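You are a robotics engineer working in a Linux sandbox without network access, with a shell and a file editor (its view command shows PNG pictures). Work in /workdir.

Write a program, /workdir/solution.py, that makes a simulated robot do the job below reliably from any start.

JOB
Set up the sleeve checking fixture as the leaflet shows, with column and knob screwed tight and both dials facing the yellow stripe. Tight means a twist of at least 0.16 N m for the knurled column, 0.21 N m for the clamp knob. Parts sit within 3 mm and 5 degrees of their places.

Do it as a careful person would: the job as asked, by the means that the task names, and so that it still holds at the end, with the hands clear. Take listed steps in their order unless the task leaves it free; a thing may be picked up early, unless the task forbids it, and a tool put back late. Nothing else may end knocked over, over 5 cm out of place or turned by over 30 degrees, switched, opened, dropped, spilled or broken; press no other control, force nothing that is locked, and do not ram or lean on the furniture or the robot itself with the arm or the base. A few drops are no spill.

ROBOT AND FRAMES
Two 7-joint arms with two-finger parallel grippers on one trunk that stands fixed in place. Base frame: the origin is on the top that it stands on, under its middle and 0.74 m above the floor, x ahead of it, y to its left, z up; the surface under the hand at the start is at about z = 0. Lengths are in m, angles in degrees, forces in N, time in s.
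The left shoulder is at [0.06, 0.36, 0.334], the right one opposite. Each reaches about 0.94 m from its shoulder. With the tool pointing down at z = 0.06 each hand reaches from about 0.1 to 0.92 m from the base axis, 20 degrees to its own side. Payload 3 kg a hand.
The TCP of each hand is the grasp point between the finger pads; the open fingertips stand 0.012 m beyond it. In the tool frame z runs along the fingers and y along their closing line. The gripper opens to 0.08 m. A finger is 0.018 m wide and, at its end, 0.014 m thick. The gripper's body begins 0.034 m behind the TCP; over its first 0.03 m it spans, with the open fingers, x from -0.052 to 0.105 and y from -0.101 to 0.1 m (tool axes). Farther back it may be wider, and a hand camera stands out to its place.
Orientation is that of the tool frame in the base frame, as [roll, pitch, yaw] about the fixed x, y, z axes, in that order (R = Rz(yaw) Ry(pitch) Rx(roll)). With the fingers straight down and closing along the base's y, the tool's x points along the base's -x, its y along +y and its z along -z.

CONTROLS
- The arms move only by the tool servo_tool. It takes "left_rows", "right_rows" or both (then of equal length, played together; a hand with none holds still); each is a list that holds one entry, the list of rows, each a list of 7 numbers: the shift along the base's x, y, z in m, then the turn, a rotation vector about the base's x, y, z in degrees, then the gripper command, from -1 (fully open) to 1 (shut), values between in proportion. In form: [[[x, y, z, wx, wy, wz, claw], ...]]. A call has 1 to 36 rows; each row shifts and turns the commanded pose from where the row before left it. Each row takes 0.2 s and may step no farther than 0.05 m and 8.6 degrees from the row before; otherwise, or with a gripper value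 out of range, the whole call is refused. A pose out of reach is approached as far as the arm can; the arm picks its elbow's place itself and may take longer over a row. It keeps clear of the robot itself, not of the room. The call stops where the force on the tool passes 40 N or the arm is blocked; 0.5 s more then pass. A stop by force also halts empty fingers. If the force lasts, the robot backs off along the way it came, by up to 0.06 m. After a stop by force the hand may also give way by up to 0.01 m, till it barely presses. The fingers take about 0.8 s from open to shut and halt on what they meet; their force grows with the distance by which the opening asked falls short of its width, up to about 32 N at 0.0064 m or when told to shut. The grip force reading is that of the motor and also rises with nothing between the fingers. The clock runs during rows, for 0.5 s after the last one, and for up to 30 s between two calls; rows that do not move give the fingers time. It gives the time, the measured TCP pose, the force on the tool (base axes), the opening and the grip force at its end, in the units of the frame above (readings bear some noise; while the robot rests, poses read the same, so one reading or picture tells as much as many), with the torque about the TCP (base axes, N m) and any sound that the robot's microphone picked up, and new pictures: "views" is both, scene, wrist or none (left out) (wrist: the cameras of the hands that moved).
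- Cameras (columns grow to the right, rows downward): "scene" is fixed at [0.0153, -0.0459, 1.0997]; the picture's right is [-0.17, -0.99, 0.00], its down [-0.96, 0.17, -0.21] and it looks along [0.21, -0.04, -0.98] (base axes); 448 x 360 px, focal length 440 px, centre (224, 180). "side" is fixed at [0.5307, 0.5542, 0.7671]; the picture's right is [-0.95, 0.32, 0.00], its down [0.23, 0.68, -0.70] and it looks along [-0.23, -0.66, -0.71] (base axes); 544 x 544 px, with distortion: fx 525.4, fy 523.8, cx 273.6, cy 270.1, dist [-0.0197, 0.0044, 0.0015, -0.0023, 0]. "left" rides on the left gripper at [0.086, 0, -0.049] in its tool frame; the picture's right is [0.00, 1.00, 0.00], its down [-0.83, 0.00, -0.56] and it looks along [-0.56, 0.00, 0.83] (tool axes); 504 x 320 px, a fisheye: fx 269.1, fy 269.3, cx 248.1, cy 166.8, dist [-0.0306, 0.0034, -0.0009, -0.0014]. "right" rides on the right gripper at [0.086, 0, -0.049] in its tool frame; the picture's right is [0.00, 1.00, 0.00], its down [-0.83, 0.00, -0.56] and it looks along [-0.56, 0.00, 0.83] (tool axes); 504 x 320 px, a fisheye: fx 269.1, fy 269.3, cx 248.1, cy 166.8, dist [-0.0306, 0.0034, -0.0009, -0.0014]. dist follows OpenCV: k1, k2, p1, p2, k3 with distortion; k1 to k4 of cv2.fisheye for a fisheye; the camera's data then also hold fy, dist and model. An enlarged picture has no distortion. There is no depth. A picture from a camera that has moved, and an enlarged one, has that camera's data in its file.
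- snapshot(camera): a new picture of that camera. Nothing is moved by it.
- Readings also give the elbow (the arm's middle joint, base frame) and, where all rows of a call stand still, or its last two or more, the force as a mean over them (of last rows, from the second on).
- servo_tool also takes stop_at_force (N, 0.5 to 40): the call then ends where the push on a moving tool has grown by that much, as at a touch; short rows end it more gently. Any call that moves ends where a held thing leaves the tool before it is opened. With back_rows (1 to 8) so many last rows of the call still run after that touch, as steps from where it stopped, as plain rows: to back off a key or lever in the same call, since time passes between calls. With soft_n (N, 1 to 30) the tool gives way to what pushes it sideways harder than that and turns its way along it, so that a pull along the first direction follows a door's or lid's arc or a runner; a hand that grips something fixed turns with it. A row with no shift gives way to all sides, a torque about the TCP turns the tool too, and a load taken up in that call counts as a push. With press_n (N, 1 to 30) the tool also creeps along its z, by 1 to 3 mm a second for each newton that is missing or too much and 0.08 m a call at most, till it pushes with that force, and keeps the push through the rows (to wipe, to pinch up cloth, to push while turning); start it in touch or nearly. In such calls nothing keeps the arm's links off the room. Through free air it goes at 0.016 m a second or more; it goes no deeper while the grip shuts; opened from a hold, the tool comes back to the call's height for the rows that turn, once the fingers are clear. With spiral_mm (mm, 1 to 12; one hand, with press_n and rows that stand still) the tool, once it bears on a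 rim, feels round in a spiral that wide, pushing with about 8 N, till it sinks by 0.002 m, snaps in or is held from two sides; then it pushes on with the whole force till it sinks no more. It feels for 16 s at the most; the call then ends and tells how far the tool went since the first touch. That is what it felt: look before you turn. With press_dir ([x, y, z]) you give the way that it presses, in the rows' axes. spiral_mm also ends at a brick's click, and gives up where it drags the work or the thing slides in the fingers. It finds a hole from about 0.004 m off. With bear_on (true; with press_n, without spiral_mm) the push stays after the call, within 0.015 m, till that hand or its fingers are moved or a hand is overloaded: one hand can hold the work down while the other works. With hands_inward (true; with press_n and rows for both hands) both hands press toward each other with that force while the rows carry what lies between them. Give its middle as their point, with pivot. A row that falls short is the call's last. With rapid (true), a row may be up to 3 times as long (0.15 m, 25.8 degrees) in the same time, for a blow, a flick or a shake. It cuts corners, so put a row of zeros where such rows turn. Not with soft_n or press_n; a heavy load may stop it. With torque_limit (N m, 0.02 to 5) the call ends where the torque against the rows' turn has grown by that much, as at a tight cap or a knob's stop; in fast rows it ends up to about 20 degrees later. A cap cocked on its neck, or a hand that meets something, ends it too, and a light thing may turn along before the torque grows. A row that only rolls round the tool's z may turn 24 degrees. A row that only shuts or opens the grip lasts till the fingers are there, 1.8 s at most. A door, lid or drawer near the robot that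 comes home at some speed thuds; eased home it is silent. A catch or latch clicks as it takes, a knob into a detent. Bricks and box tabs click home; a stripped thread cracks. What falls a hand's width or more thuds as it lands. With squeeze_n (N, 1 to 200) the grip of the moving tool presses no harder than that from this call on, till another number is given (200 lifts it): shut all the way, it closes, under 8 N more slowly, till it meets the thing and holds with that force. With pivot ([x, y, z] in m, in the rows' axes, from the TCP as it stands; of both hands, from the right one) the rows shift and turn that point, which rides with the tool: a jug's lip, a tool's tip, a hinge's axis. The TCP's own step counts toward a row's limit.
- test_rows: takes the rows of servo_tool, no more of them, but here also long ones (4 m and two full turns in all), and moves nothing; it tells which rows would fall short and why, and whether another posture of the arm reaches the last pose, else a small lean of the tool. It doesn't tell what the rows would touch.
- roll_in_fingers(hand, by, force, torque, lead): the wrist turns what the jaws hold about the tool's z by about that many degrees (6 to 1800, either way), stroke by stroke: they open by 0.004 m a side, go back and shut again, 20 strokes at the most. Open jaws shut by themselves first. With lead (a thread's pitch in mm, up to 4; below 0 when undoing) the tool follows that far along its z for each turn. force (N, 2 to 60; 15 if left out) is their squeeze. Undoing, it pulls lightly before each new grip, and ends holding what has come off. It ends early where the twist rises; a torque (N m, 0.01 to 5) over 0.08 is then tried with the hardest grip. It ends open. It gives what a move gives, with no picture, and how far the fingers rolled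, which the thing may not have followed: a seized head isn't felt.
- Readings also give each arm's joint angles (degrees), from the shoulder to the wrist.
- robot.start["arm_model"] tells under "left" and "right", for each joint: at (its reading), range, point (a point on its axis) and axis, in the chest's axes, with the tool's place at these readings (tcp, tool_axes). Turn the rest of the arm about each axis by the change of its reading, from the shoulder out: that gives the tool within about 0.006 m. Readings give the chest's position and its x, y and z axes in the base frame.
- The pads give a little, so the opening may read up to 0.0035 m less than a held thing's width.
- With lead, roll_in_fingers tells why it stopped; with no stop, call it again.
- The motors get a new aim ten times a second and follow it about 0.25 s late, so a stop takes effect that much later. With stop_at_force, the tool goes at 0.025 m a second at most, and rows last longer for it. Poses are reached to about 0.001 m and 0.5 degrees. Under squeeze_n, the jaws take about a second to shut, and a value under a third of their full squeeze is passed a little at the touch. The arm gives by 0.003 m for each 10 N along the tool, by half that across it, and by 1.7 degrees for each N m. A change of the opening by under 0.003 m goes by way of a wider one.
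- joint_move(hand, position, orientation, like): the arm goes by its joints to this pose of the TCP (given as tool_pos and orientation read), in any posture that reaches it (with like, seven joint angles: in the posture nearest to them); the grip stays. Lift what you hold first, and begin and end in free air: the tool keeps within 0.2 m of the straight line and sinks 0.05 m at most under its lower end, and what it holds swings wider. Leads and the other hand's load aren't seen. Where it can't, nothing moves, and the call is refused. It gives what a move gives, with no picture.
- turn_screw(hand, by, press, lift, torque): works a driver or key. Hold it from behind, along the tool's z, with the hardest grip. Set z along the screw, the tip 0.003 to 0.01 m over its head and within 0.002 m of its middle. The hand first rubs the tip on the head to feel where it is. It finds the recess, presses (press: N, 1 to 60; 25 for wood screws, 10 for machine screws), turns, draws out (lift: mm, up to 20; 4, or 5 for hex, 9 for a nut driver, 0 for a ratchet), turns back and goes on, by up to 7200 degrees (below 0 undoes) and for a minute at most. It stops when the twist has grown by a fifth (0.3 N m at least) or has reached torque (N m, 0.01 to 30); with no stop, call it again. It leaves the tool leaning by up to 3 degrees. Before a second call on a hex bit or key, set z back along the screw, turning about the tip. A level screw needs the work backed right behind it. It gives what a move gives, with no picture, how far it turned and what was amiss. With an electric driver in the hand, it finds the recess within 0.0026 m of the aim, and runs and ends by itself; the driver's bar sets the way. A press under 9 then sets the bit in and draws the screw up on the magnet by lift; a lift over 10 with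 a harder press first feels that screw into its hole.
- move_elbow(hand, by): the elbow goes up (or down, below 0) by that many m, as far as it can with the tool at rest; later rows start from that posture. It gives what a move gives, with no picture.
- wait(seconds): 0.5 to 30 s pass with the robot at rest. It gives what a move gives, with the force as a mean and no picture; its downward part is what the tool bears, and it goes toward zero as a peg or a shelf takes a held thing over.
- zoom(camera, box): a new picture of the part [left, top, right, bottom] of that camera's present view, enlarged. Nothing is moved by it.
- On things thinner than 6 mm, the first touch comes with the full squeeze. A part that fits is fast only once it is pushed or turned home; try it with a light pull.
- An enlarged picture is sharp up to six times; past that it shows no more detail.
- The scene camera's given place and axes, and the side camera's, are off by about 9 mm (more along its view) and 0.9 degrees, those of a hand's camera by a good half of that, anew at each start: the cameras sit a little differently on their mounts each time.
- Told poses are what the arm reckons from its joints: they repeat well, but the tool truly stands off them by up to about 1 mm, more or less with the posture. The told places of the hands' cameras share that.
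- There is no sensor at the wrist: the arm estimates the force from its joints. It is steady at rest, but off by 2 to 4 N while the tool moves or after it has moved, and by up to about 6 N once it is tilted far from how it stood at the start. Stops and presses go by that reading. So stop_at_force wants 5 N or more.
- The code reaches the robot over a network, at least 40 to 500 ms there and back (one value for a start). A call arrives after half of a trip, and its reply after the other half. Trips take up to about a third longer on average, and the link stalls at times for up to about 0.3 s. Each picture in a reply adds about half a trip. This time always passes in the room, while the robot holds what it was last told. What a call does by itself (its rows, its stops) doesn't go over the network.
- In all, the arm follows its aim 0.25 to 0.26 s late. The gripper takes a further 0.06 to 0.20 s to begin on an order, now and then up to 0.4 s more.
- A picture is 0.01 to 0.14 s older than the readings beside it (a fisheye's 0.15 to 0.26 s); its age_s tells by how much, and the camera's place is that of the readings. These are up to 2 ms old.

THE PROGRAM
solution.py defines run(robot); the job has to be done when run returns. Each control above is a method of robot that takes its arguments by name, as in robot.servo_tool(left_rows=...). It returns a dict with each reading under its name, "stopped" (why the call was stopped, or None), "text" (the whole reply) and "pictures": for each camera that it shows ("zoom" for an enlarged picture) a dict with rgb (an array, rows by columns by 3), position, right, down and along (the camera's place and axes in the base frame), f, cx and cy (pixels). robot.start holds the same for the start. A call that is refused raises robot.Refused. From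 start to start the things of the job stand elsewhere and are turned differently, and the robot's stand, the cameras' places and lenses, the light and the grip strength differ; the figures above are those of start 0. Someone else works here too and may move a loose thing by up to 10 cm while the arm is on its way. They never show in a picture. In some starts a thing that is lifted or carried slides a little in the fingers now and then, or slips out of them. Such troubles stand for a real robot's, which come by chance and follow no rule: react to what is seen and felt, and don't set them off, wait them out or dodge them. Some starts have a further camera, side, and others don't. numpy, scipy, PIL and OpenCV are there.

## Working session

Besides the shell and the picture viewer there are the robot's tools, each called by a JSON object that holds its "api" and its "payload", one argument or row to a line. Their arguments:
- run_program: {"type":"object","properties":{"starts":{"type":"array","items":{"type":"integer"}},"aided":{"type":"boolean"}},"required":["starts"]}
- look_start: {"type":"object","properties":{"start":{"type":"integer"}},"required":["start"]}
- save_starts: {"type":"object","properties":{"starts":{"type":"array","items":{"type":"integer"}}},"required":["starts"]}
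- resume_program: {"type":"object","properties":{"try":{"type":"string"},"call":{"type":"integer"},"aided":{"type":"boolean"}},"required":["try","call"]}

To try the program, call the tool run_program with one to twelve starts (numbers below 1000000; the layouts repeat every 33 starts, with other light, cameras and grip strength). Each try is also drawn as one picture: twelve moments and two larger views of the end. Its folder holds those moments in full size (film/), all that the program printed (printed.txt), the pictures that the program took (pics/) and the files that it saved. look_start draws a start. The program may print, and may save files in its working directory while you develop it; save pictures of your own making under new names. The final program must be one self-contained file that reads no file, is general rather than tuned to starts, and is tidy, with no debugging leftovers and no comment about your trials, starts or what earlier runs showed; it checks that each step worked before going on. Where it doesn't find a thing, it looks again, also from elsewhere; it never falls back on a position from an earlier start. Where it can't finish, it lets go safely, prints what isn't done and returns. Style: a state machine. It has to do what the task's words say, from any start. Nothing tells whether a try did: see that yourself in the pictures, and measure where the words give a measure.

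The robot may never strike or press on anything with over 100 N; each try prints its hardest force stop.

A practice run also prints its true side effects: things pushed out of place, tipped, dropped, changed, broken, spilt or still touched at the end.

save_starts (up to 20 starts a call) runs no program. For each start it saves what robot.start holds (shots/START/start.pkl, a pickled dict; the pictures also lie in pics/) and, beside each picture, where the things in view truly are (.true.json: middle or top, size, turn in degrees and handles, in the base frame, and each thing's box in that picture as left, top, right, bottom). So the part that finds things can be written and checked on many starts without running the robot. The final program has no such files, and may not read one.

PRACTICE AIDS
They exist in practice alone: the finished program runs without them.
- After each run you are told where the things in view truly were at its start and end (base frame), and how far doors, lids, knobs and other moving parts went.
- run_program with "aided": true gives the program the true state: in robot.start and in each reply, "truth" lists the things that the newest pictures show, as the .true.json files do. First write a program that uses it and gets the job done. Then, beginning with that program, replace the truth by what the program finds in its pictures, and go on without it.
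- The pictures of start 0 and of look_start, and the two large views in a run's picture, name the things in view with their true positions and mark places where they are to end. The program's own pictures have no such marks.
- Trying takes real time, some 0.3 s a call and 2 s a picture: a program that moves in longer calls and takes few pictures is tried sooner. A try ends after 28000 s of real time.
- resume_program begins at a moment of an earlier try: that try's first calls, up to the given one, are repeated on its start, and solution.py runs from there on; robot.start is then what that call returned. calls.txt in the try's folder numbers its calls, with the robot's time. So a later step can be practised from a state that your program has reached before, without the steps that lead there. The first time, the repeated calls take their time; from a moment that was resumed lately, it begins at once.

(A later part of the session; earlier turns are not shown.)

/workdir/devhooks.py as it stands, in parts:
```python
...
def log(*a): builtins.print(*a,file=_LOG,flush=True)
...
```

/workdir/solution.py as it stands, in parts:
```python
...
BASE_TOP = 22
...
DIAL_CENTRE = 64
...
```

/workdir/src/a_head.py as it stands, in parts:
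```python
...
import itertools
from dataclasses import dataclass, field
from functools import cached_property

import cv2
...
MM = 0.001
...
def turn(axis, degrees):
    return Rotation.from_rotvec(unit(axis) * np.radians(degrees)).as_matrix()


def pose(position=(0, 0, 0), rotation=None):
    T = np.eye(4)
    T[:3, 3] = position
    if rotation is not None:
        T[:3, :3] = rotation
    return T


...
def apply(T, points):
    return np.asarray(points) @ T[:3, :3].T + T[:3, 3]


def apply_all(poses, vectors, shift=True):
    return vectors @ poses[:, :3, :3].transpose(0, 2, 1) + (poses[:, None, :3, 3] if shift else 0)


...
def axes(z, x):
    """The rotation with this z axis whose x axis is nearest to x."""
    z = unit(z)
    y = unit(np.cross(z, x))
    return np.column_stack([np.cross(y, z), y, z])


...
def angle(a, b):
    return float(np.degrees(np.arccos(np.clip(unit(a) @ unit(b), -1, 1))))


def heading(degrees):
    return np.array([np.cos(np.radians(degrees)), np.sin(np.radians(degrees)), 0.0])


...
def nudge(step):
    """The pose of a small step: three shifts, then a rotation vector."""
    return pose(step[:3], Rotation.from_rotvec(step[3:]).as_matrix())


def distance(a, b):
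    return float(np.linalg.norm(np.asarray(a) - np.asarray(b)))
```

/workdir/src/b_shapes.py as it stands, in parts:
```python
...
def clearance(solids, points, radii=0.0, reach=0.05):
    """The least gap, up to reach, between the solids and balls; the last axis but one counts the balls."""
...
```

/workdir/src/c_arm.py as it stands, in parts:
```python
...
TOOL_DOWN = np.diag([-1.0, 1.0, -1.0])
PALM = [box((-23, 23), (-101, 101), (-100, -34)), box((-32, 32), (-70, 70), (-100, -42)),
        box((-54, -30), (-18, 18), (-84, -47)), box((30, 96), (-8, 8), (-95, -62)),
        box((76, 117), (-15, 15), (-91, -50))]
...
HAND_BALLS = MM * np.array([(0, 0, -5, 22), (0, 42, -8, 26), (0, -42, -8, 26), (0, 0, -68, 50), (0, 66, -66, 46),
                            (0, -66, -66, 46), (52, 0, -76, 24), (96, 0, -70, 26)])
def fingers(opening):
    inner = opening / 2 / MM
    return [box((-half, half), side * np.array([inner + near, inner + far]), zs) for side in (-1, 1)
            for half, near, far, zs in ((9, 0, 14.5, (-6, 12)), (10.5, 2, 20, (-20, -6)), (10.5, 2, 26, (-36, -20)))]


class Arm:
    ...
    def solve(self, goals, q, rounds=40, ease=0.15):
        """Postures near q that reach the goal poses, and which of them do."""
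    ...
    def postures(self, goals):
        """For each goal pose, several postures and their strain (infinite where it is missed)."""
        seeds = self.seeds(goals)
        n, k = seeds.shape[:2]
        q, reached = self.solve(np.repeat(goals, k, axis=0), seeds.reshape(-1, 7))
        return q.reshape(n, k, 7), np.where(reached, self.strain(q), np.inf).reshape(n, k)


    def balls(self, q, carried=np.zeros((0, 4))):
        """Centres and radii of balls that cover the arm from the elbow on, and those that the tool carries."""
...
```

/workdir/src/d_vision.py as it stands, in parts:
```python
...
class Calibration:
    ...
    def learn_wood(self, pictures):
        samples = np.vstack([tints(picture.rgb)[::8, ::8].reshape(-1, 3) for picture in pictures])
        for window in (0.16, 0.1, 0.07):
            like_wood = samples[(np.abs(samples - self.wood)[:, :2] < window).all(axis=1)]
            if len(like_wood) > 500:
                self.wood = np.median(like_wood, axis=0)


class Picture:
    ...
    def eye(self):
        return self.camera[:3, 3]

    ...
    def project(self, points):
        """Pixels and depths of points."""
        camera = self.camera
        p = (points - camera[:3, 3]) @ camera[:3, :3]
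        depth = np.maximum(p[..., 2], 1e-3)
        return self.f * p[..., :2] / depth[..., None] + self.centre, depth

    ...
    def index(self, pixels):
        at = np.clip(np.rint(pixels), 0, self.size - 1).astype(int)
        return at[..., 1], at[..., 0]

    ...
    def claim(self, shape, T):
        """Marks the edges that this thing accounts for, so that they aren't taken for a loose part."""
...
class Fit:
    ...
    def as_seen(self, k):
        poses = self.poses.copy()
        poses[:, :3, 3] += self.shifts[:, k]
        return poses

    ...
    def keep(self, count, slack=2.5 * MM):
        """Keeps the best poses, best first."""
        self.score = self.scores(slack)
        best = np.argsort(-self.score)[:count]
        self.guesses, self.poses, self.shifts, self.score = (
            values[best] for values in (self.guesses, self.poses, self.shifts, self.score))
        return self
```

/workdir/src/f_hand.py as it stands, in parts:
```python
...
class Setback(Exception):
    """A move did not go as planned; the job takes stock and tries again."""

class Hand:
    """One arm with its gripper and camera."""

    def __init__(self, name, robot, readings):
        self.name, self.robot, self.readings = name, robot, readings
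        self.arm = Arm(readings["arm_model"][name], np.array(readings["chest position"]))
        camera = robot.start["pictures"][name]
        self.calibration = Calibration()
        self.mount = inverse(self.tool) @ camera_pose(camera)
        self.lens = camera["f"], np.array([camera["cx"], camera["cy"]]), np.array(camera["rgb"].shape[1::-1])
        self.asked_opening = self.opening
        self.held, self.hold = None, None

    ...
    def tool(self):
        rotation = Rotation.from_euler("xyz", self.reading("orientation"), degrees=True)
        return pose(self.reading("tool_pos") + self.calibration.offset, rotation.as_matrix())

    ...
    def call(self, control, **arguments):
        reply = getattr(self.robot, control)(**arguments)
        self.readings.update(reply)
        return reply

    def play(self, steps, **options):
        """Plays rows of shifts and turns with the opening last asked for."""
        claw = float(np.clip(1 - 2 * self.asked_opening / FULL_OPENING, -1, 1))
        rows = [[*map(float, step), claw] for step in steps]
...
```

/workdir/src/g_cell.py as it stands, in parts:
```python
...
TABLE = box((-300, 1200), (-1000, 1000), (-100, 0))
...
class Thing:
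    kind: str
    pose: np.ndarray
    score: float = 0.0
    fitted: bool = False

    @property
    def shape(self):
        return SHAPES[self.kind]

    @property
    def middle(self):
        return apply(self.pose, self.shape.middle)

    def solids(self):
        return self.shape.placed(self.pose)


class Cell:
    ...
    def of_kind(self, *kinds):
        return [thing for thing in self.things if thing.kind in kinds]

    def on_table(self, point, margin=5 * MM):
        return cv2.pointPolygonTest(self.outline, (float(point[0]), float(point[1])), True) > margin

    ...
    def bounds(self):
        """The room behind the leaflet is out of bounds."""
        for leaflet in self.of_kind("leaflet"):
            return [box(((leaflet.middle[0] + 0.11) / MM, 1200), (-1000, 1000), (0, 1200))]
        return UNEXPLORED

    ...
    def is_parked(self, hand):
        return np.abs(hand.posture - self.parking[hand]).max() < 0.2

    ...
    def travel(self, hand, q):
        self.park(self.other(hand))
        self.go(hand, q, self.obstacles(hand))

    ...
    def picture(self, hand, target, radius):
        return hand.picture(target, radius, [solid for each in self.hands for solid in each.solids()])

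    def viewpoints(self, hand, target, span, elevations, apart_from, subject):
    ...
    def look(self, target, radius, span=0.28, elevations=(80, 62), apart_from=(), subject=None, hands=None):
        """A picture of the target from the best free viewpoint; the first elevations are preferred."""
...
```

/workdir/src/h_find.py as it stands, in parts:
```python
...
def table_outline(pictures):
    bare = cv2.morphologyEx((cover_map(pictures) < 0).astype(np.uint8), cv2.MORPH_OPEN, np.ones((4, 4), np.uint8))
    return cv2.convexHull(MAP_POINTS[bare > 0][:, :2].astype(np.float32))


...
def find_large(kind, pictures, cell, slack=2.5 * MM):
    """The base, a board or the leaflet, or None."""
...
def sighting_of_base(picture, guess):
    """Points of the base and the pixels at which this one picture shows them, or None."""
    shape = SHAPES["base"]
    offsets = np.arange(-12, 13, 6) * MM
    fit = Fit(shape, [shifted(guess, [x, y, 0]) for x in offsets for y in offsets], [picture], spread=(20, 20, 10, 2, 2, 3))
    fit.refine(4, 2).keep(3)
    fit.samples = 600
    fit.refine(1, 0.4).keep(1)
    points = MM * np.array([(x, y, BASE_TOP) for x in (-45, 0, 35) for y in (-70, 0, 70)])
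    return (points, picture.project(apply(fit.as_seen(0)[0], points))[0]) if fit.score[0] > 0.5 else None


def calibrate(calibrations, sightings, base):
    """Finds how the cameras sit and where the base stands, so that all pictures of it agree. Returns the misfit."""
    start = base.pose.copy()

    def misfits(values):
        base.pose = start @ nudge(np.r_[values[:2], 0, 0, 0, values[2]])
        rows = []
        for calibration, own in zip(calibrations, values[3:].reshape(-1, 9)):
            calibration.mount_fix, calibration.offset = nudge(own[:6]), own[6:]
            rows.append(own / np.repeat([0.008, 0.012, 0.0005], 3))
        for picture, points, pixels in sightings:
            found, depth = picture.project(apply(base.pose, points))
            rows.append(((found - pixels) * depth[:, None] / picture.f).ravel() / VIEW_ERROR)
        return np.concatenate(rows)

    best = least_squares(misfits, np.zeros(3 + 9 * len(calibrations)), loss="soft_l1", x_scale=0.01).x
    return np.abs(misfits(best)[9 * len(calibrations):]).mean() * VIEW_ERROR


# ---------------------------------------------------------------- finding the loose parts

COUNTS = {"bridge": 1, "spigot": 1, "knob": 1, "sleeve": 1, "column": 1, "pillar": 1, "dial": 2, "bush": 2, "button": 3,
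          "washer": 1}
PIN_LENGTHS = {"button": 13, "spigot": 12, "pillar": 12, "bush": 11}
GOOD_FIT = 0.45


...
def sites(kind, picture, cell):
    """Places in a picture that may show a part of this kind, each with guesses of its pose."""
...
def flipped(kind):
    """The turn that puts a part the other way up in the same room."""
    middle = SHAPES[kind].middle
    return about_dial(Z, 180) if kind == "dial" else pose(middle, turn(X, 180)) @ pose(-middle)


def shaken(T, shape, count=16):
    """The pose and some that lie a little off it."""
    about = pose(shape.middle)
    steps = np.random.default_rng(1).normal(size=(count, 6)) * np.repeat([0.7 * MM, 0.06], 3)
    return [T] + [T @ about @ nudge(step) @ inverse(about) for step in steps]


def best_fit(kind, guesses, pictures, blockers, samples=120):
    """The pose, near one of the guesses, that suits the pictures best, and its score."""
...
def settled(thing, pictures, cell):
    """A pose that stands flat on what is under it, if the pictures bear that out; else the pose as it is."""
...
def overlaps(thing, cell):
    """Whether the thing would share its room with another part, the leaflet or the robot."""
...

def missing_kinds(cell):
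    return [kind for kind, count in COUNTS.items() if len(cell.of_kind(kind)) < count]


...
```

```bash
cd /workdir && python3 - <<'EOF'
p='src/h_find.py'; s=open(p).read()
a=s.index("def calibrate("); b=s.index("# ---------------------------------------------------------------- finding the loose parts")
s=s[:a]+'''def calibrate(calibrations, groups, base):
    """Finds how the cameras sit and where the base stands, so that all sightings of it agree.

    The sightings of a group were made from one posture and share the arm's error there.
    """
    start = base.pose.copy()
    own_end = 3 + 9 * len(calibrations)
    likely = np.r_[np.full(3, 0.1), np.tile(np.repeat([0.008, 0.012, 0.0005], 3), len(calibrations)),
                   np.tile(np.repeat([0.0005, 0.0015], 3), len(groups))]

    def misfits(values):
        base.pose = start @ nudge(np.r_[values[:2], 0, 0, 0, values[2]])
        for calibration, own in zip(calibrations, values[3:own_end].reshape(-1, 9)):
            calibration.mount_fix, calibration.offset = nudge(own[:6]), own[6:]
        rows = [values / likely]
        for group, error in zip(groups, values[own_end:].reshape(-1, 6)):
            for picture, points, pixels in group:
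                found, depth = picture.project(apply(base.pose @ nudge(error), points))
                rows.append(((found - pixels) * depth[:, None] / picture.f).ravel() / (0.3 * MM))
        return np.concatenate(rows)

    best = least_squares(misfits, 0 * likely, loss="soft_l1", f_scale=2, x_scale=likely).x
    misfits(best)
    log('calibrated', np.abs(misfits(best)[len(likely):]).mean().round(2), (best[3:own_end] * 1e3).round(1).tolist(), (best[own_end:].reshape(-1, 6)[:, :3] * 1e3).round(1).tolist())  #dev


'''+s[b:]
a=s.index("def missing_kinds(")
s=s[:a]+'''def candidates(kind, pictures, cell):
    """Things of this kind that the pictures may show, the clearest first."""
    found, tried = [], []
    for picture in pictures:
        for place, guesses in sites(kind, picture, cell):
            if cell.on_table(place) and all(distance(place, other) > (0.004 if score < CLEAR_FIT else 0.012)
                                            for other, score in tried):
                thing = Thing(kind, *best_fit(kind, guesses, pictures, cell.solids()))
                tried.append((place, thing.score))
                if thing.score > FAINT_FIT:
                    found.append(thing)
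    return sorted(found, key=lambda thing: -thing.score)
'''
s=s.replace("GOOD_FIT = 0.45\n","FAINT_FIT, GOOD_FIT, CLEAR_FIT = 0.3, 0.4, 0.6\n")
open(p,'w').write(s)

p='src/g_cell.py'; s=open(p).read()
s=s.replace("""    fitted: bool = False
""","""    fitted: bool = False
    mishaps: int = 0
""")
s=s.replace('''        return hand.picture(target, radius, [solid for each in self.hands for solid in each.solids()])
''','''        picture = hand.picture(target, radius, [solid for each in self.hands for solid in each.solids()])
        self.explain(picture)
        return picture

    def explain(self, picture):
        for board in self.of_kind("pin block", "parts board"):
            picture.claim(board.shape, board.pose)
''')
s=s.replace('''    def on_table(self''','''    def loose_parts(self):
        return [thing for thing in self.things if thing.shape.loose and not thing.fitted]

    def on_table(self''')
open(p,'w').write(s)

p='src/f_hand.py'; s=open(p).read()
s=s.replace('''        self.readings.update(reply)
        return reply
''','''        self.readings.update(reply)
        if self.held and ("left the tool" in (reply["stopped"] or "") or self.opening < self.held_width - 6 * MM):
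            lost, self.held = self.held, None
            raise Slip(lost, self.tool[:3, 3])
        return reply
''')
s=s.replace('''class Hand:
''','''class Slip(Setback):
    def __init__(self, thing, place):
        super().__init__(f"the {thing.kind} slipped out of the fingers")
        self.thing, self.place = thing, place


class Hand:
''')
s=s.replace("self.held, self.hold = None, None","self.held, self.hold, self.held_width = None, None, 0.0")
open(p,'w').write(s)
EOF
cat > src/i_survey.py <<'EOF'


# ---------------------------------------------------------------- looking over the table

def sweep_spots(round_number):
    """Spots that cover the table row by row; each round takes other ones."""
    xs, ys = ((0.13, 0.33, 0.53), np.linspace(0.6, -0.6, 7)) if round_number % 2 == 0 else (
        (0.05, 0.23, 0.43, 0.6), np.linspace(-0.7, 0.7, 8))
    return [np.array([x, y, 0.01]) for row, y in enumerate(ys) for x in xs[::1 - 2 * (row % 2)]]


def overview(cell, spot, round_number=0):
    return cell.look(spot, 0.145, 0.42 - 0.04 * min(round_number, 2), ((86, 70, 55), (68, 82, 55))[round_number > 0])


def base_sightings(cell, hand, base):
    """Groups of sightings of the base: one with only the wrist turning between them, the others single."""
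    top = apply(base.pose, BASE_TOP * MM * Z)
    q, strain = hand.arm.postures(pose(top + 0.13 * Z, TOOL_DOWN)[None])
    rolled, singles = [], []
    for roll in np.linspace(hand.arm.low[6] + 0.5, hand.arm.high[6] - 0.5, 4):
        with suppress(Setback):
            cell.travel(hand, np.r_[q[0, strain.argmin(), :6], roll])
            rolled.append(cell.picture(hand, top, 0.1))
    for span, elevations in ((0.25, (86, 75)), (0.4, (55, 65)), (0.3, (35, 45))):
        singles.append(cell.look(top, 0.11, span, elevations, list(filter(None, singles)), base, [hand]))
    groups = [[sighting_of_base(picture, base.pose) for picture in group if picture]
              for group in (rolled, *zip(singles))]
    return [list(filter(None, group)) for group in groups]


def find_furnishings(cell, pictures):
    """Adds the boards and the leaflet that the pictures show and that aren't known yet."""
    for kind in ("parts board", "pin block", "leaflet"):
        if not cell.of_kind(kind):
            cell.things += filter(None, [find_large(kind, pictures, cell, 5 * MM)])
    for picture in pictures:
        cell.explain(picture)


def close_pictures(cell, thing, count=2):
    pictures = []
    for _ in range(count):
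        pictures += filter(None, [cell.look(thing.middle, thing.shape.radius + 0.03, 0.25 + thing.shape.radius / 2,
                                            (56, 70, 45, 84), pictures, thing)])
    return pictures


def examine(cell, thing):
    """Looks at a part from close by and two sides. It is kept, in its true pose, only if it is there."""
    pictures = close_pictures(cell, thing)
    cell.things = [other for other in cell.things if other is not thing]
    if not pictures:
        return False
    guesses = [*shaken(thing.pose, thing.shape, 6), thing.pose @ flipped(thing.kind)]
    guesses += [T for picture in pictures for place, poses in sites(thing.kind, picture, cell)
                if distance(place[:2], thing.middle[:2]) < thing.shape.radius for T in poses]
    before = thing.middle  #dev
    thing.pose, thing.score = best_fit(thing.kind, guesses, pictures, cell.solids(), 250)
    log('  examine', thing.kind, round(thing.score, 2), before.round(3), '->', thing.middle.round(4), 'tilt', round(angle(thing.pose[:3, 2], Z)), [p.n for p in pictures], overlaps(thing, cell), TRUTH(thing))  #dev
    if thing.score < GOOD_FIT or overlaps(thing, cell):
        return False
    thing.pose = settled(thing, pictures, cell)
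    cell.things.append(thing)
    return True


def missing_kinds(cell):
    return [kind for kind, count in COUNTS.items() if len(cell.of_kind(kind)) < count]


def find_parts(cell, pictures, kinds):
    """Adds missing parts that the pictures show; faint ones only after a close look has borne them out."""
    doubted = []
    for thing in sorted((each for kind in kinds for each in candidates(kind, pictures, cell)),
                        key=lambda each: -each.score):
        if thing.kind not in missing_kinds(cell) or overlaps(thing, cell):
            continue
        log(' candidate', thing.kind, round(thing.score, 2), thing.middle.round(3), TRUTH(thing))  #dev
        if thing.score > CLEAR_FIT:
            thing.pose = settled(thing, pictures, cell)
            cell.things.append(thing)
            continue
        like = [place for kind, place in doubted if kind == thing.kind]
        if len(like) < 4 and all(distance(place, thing.middle) > 0.02 for place in like):
            place = thing.middle
            if not examine(cell, thing):
                doubted.append((thing.kind, place))


def survey(cell):
    """Finds the base, tunes both cameras on it, and finds all else that lies in plain view."""
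    pictures = []
    for round_number in range(2):
        pictures += filter(None, (overview(cell, spot, round_number) for spot in sweep_spots(round_number)))
        for hand in cell.hands:
            hand.calibration.learn_wood([picture for picture in pictures if picture.calibration is hand.calibration])
        base = find_large("base", pictures, cell, 20 * MM)
        if base:
            break
    else:
        raise Setback("the fixture's base was not found")
    cell.things = [base]
    groups = [group for hand in sorted(cell.hands, key=cell.is_parked) for group in base_sightings(cell, hand, base)]
    log('sightings', [len(g) for g in groups])  #dev
    calibrate([hand.calibration for hand in cell.hands], groups, base)
    cell.outline = table_outline(pictures)
    find_furnishings(cell, pictures)
    log('large', [(t.kind, t.pose[:3, 3].round(4).tolist()) for t in cell.things])  #dev
    find_parts(cell, pictures, COUNTS)
    return base


def search(cell, kind, near):
    """Looks for a missing part, first round this place and then all over the table."""
    known = len(cell.of_kind(kind))
    for round_number in range(3):
        spots = sweep_spots(round_number + 1)
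        if near is not None:
            near = near * [1, 1, 0] + 0.01 * Z
            spots = [near] + sorted(spots, key=lambda spot: distance(spot, near))
        for spot in spots:
            picture = overview(cell, spot, round_number) if cell.on_table(spot, -0.08) else None
            if picture:
                find_parts(cell, [picture], missing_kinds(cell))
            if len(cell.of_kind(kind)) > known:
                return True
    return False
EOF
cat > src/j_plan.py <<'EOF'


# ---------------------------------------------------------------- planning a move of a part

HOVER_HEIGHT = 0.135
STAND_OFF = 45 * MM
TILTS = (0, 10, 20, 30, 38, 45, 52, 59, 65, 71, 80, 90, 112, 120, 135, 150, 165, 180)

# Where a part may be gripped: width in mm, turns of the closing line about its z, points between the pads in mm
GRIP_SPOTS = {
    "button": [(14, (0,), [(0, 0, 18.5)])],
    "spigot": [(37.2, (0,), [(0, 0, 23), (0, 0, 29)])],
    "column": [(26, (0,), [(0, 0, 53), (0, 0, 40)])],
    "pillar": [(20, (0,), [(0, 0, 62), (0, 0, 48)])],
    "sleeve": [(56, (0,), [(0, 0, 15), (0, 0, 22)])],
    "washer": [(26, (0,), [(0, 0, 4.5)])],
    "knob": [(33, (0,), [(0, 0, 9.5)])],
    "bush": [(20, (0,), [(0, 0, 15.5)])],
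    "bridge": [(28, (90,), [(0, y, 6) for y in (0, 14, -14, 42, -42)])],
    "dial": [(44, (0, 180), [(0, 0, DIAL_CENTRE)]), (18, (90, 270), [(0, 0, DIAL_CENTRE + 8)])],
}


@dataclass(eq=False)
class Grip:
    """A way to hold a part: the tool's pose in the part's frame, and its tilt from the part's axis."""
    tool: np.ndarray
    width: float
    tilt: float
    cost: float


def grip_families(kind):
    """The grips of a part in families of one direction each, the best families first."""
    families = []
    for width, quarters, spots in GRIP_SPOTS[kind]:
        for quarter, tilt in itertools.product(quarters, {sign * tilt for tilt in TILTS for sign in (-1, 1)}):
            direction = turn(Z, quarter) @ turn(Y, tilt) @ TOOL_DOWN
            on_pad = [(x, z) for x in (0, -4, 4) for z in ((3, 5, 7, 8.3, 9.6) if x == tilt == 0 else (3, 6.5, 9))]
            cost = 0.0 if tilt == 0 else 3 + abs(tilt) / 30
            family = [Grip(pose(MM * np.array(spot), direction) @ pose(-MM * np.array([x, 0, z])), width * MM, tilt,
                           cost + 0.6 * rank + abs(x) * (0.15 if tilt else 0.6) + 0.035 * (z - 3) ** 2)
                      for rank, spot in enumerate(spots) for x, z in on_pad]
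            families.append(sorted(family, key=lambda grip: grip.cost))
    return sorted(families, key=lambda family: family[0].cost)


GRIPS = {kind: grip_families(kind) for kind in GRIP_SPOTS}
SPINS = np.array([pose(rotation=turn(Z, degrees)) for degrees in range(0, 360, 15)])


def equivalents(kind, T):
    """The poses in which the part fills the same room in the same way."""
    if kind == "dial":
        return T[None]
    if kind == "bridge":
        return np.concatenate([T @ SPINS[::12], T @ flipped(kind) @ SPINS[::12]])
    T = pose(T[:3, 3], axes(T[:3, 2], Z + 0.01 * X))
    return np.concatenate([T @ SPINS, T @ flipped(kind) @ SPINS]) if kind == "washer" else T @ SPINS


@cache
def hand_skin(opening):
    """Points on the hand in mixed order, and the distance that each is to keep."""
    parts = [(solid, 5 * MM, 1.5 * MM) for solid in fingers(opening)] + [(solid, 9 * MM, 5 * MM) for solid in PALM]
    skin = np.vstack([np.column_stack([points, np.full(len(points), margin)])
                      for solid, spacing, margin in parts for points in [solid.skin(spacing)]])
    skin = np.random.default_rng(0).permutation(skin[clearance(PALM, skin[:, None, :3]) > -1 * MM])
    return skin[:, :3], skin[:, 3]


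def raised(poses, height):
    poses = np.array(poses)
    poses[..., 2, 3] += height
    return poses


def backed_off(tools, by=STAND_OFF):
    return tools @ pose(-by * Z)


def hovering(tools, load=0.0):
    """The poses above these in which the hand, and a load that hangs so far below it, clear all that stands about."""
    return raised(tools, np.maximum(HOVER_HEIGHT + load - tools[..., 2, 3], 0.03))


def tightness(solids, paths, opening):
    """A cost for how near the hand comes to the solids on each path of tool poses; infinite if too near."""
    points, margins = hand_skin(round(opening, 4))
    gaps = np.ones(len(paths[0]))
    for count in (150, len(points)):
        for tools in paths:
            free = gaps > 0
            if free.any():
                gaps[free] = np.minimum(gaps[free], clearance(solids, apply_all(tools[free], points[:count]),
                                                              margins[:count], 6 * MM))
    return np.where(gaps > 0, 1.5 * (1 - gaps / (6 * MM)) ** 2, np.inf)


def stances(hand, paths, obstacles):
    """For paths of tool poses that end in free air: the best posture at that end, and its cost."""
    q, costs = hand.arm.postures(paths[0])
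    count, ways = costs.shape
    q, costs = q.reshape(-1, 7), costs.ravel()
    for stage, tools in enumerate(paths):
        live = np.flatnonzero(np.isfinite(costs))
        if len(live) and stage:
            moved, reached = hand.arm.solve(tools[live // ways], q[live], 14, 0.05)
            costs[live] += np.where(reached & (np.abs(moved - q[live]).max(axis=1) < 0.9), hand.arm.strain(moved),
                                    np.inf) / len(paths)
            q[live] = moved
        if len(live):
            room = clearance(obstacles, *hand.arm.balls(q[live]))
            costs[live] += np.where(room > 8 * MM, 40 * np.maximum(0, 0.03 - room), np.inf)
    best = costs.reshape(count, ways).argmin(axis=1) + ways * np.arange(count)
    return q[best], costs[best]


@dataclass
class Site:
    """Where a part is taken or left: its possible poses there, and what else is about."""
    poses: np.ndarray
    solids: list
    taking: bool = False
    drops: tuple = (0.0,)
    extra_costs: np.ndarray | float = 0.0
    load: float = 0.0

    def path(self, tools):
        if self.taking:
            return [tools, backed_off(tools), hovering(backed_off(tools))]
        return [tools, hovering(tools, self.load)]

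    def reach(self, hand, grip, obstacles):
        """The cost, for each pose, of the arm's reaching it with this grip."""
        tools = self.poses @ grip.tool
        low = apply_all(tools, HAND_BALLS[3:, :3])[..., 2].min(axis=1)
        sensible = (tools[:, 2, 2] < (-0.3 if self.taking else 0.1)) & (low > 0.012)
        costs = np.full(len(tools), np.inf)
        if sensible.any():
            costs[sensible] = stances(hand, self.path(tools[sensible]), obstacles)[1]
        return costs + self.extra_costs

    def best_way(self, grip, costs):
        """The cost, the tool's pose and the opening of the best way to work here with this grip."""
        best = (np.inf, None, None)
        ways = ([(0.0, slack, cost) for slack, cost in ((8 * MM, 0), (4.5 * MM, 1), (2.5 * MM, 2.5))] if self.taking
                else [(drop, 3 * MM, 300 * drop) for drop in self.drops])
        for drop, slack, cost in ways:
            live = np.flatnonzero(costs + cost < best[0])
            if len(live):
                tools = raised(self.poses[live] @ grip.tool, drop)
                paths = [tools, raised(tools, 0.015)] if not self.taking else [tools, backed_off(tools, 0.015)]
                totals = costs[live] + cost + tightness(self.solids, paths, grip.width + 2 * slack)
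                if totals.min() < best[0]:
                    best = totals.min(), tools[totals.argmin()], grip.width + 2 * slack
        return best


@dataclass
class Move:
    """A planned move: the tool's poses at the taking and the leaving, and the opening on the way in."""
    hand: Hand
    grip: Grip
    taking: np.ndarray
    opening: float
    leaving: np.ndarray
    cost: float


def in_contact(thing, T, others, heights, slack):
    """The other parts that this one, at pose T, would run into on its way straight up."""
    points = apply(T, thing.shape.skin) + np.array(heights)[:, None, None] * Z
    return [other for other in others if other is not thing and clearance(other.solids(), points).min() < slack]


def plan_move(cell, thing, target, families=None, ignoring=()):
    """The best way to take the thing to the target site with one grip, or None."""
    source = Site(equivalents(thing.kind, thing.pose), cell.solids(but=ignoring) + cell.bounds(), taking=True)
    obstacles = {hand: cell.obstacles(hand, but=[thing, *ignoring]) for hand in cell.hands}
    best = None
    for family in families or GRIPS[thing.kind]:
        for hand in cell.hands:
            if best and best.cost < family[0].cost + 2:
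                return best
            from_costs = source.reach(hand, family[0], obstacles[hand]) + 0.7 * cell.is_parked(hand)
            if not np.isfinite(from_costs).any():
                continue
            to_costs = target.reach(hand, family[0], obstacles[hand])
            for grip in family:
                if grip.cost + from_costs.min() + to_costs.min() < (best.cost if best else np.inf):
                    from_cost, taking, opening = source.best_way(grip, from_costs)
                    to_cost, leaving, _ = target.best_way(grip, to_costs + (from_cost - from_cost if taking is not None else np.inf))
                    if grip.cost + from_cost + to_cost < (best.cost if best else np.inf):
                        best = Move(hand, grip, taking, opening, leaving, grip.cost + from_cost + to_cost)
    return best


def free_spots(cell, thing):
    """Bare places on the table with room round them, the handiest first."""
    spots = np.array([(x, y, 0.004) for x in np.arange(0.16, 0.56, 0.02) for y in np.arange(-0.6, 0.61, 0.02)])
    spots = spots[[cell.on_table(spot, thing.shape.radius + 0.05) for spot in spots]]
    solids = [solid for solid in cell.solids(but=[thing]) if solid is not TABLE]
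    room = clearance(solids, spots[:, None], thing.shape.radius, 0.06)
    from_feet = np.min([np.linalg.norm(spots - hand.arm.points[0] * [1, 1, 0], axis=1) for hand in cell.hands], axis=0)
    costs = np.linalg.norm(spots - thing.middle, axis=1) - 8 * room + 4 * np.maximum(0, 0.36 - from_feet)
    chosen = []
    for k in np.argsort(costs):
        if room[k] > 0.012 and len(chosen) < 4 and all(distance(spots[k], other) > 0.1 for other in chosen):
            chosen.append(spots[k] * [1, 1, 0])
    return chosen


def resting_site(cell, thing, spot, rotation):
    """The part at rest on the table at this spot, so turned and with any heading."""
    shape = thing.shape
    rise = -((shape.skin - shape.middle) @ rotation[2]).min()
    poses = pose(spot + rise * Z) @ SPINS @ pose(rotation=rotation) @ pose(-shape.middle)
    return Site(poses, cell.solids(but=[thing]) + cell.bounds(), load=shape.radius)


def stances_on_table(kind):
    """The ways in which a part can rest on the table, in groups from the most to the least useful."""
    if kind == "dial":
        return [[turn(Y, 90), turn(Y, -90)]]
    return [[np.eye(3)]] if kind == "bridge" else [[np.eye(3)], [turn(Y, 90), turn(Y, -90)]]


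def plan_setting_down(cell, thing):
    """The best way to put the thing on a free spot, standing if that can be, or None."""
    for rotations, spot in itertools.product(stances_on_table(thing.kind), free_spots(cell, thing)):
        moves = [plan_move(cell, thing, resting_site(cell, thing, spot, rotation)) for rotation in rotations]
        if any(moves):
            return min(filter(None, moves), key=lambda move: move.cost)
    return None
EOF
python3 - <<'EOF'
p='/workdir/src/j_plan.py'; s=open(p).read()
s=s.replace("""                    to_cost, leaving, _ = target.best_way(grip, to_costs + (from_cost - from_cost if taking is not None else np.inf))
                    if grip.cost + from_cost + to_cost < (best.cost if best else np.inf):
                        best = Move(hand, grip, taking, opening, leaving, grip.cost + from_cost + to_cost)
""","""                    cost, leaving, _ = target.best_way(grip, to_costs + from_cost + grip.cost)
                    if cost < (best.cost if best else np.inf):
                        best = Move(hand, grip, taking, opening, leaving, cost)
""")
open(p,'w').write(s)
p='/workdir/src/a_head.py'; s=open(p).read()
s=s.replace("""from dataclasses import dataclass, field
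from functools import cached_property
""","""from contextlib import suppress
from dataclasses import dataclass, field
from enum import Enum, auto
from functools import cache, cached_property
""")
open(p,'w').write(s)
p='/workdir/src/h_find.py'; s=open(p).read()
s=s.replace('''    """Points of the base and the pixels at which this one picture shows them, or None."""''','''    """The picture, points of the base and the pixels at which it shows them, or None."""''')
s=s.replace("return (points, picture.project(apply(fit.as_seen(0)[0], points))[0]) if fit.score[0] > 0.5 else None","return (picture, points, picture.project(apply(fit.as_seen(0)[0], points))[0]) if fit.score[0] > 0.4 else None")
open(p,'w').write(s)
EOF
```

```text
(no output)
```

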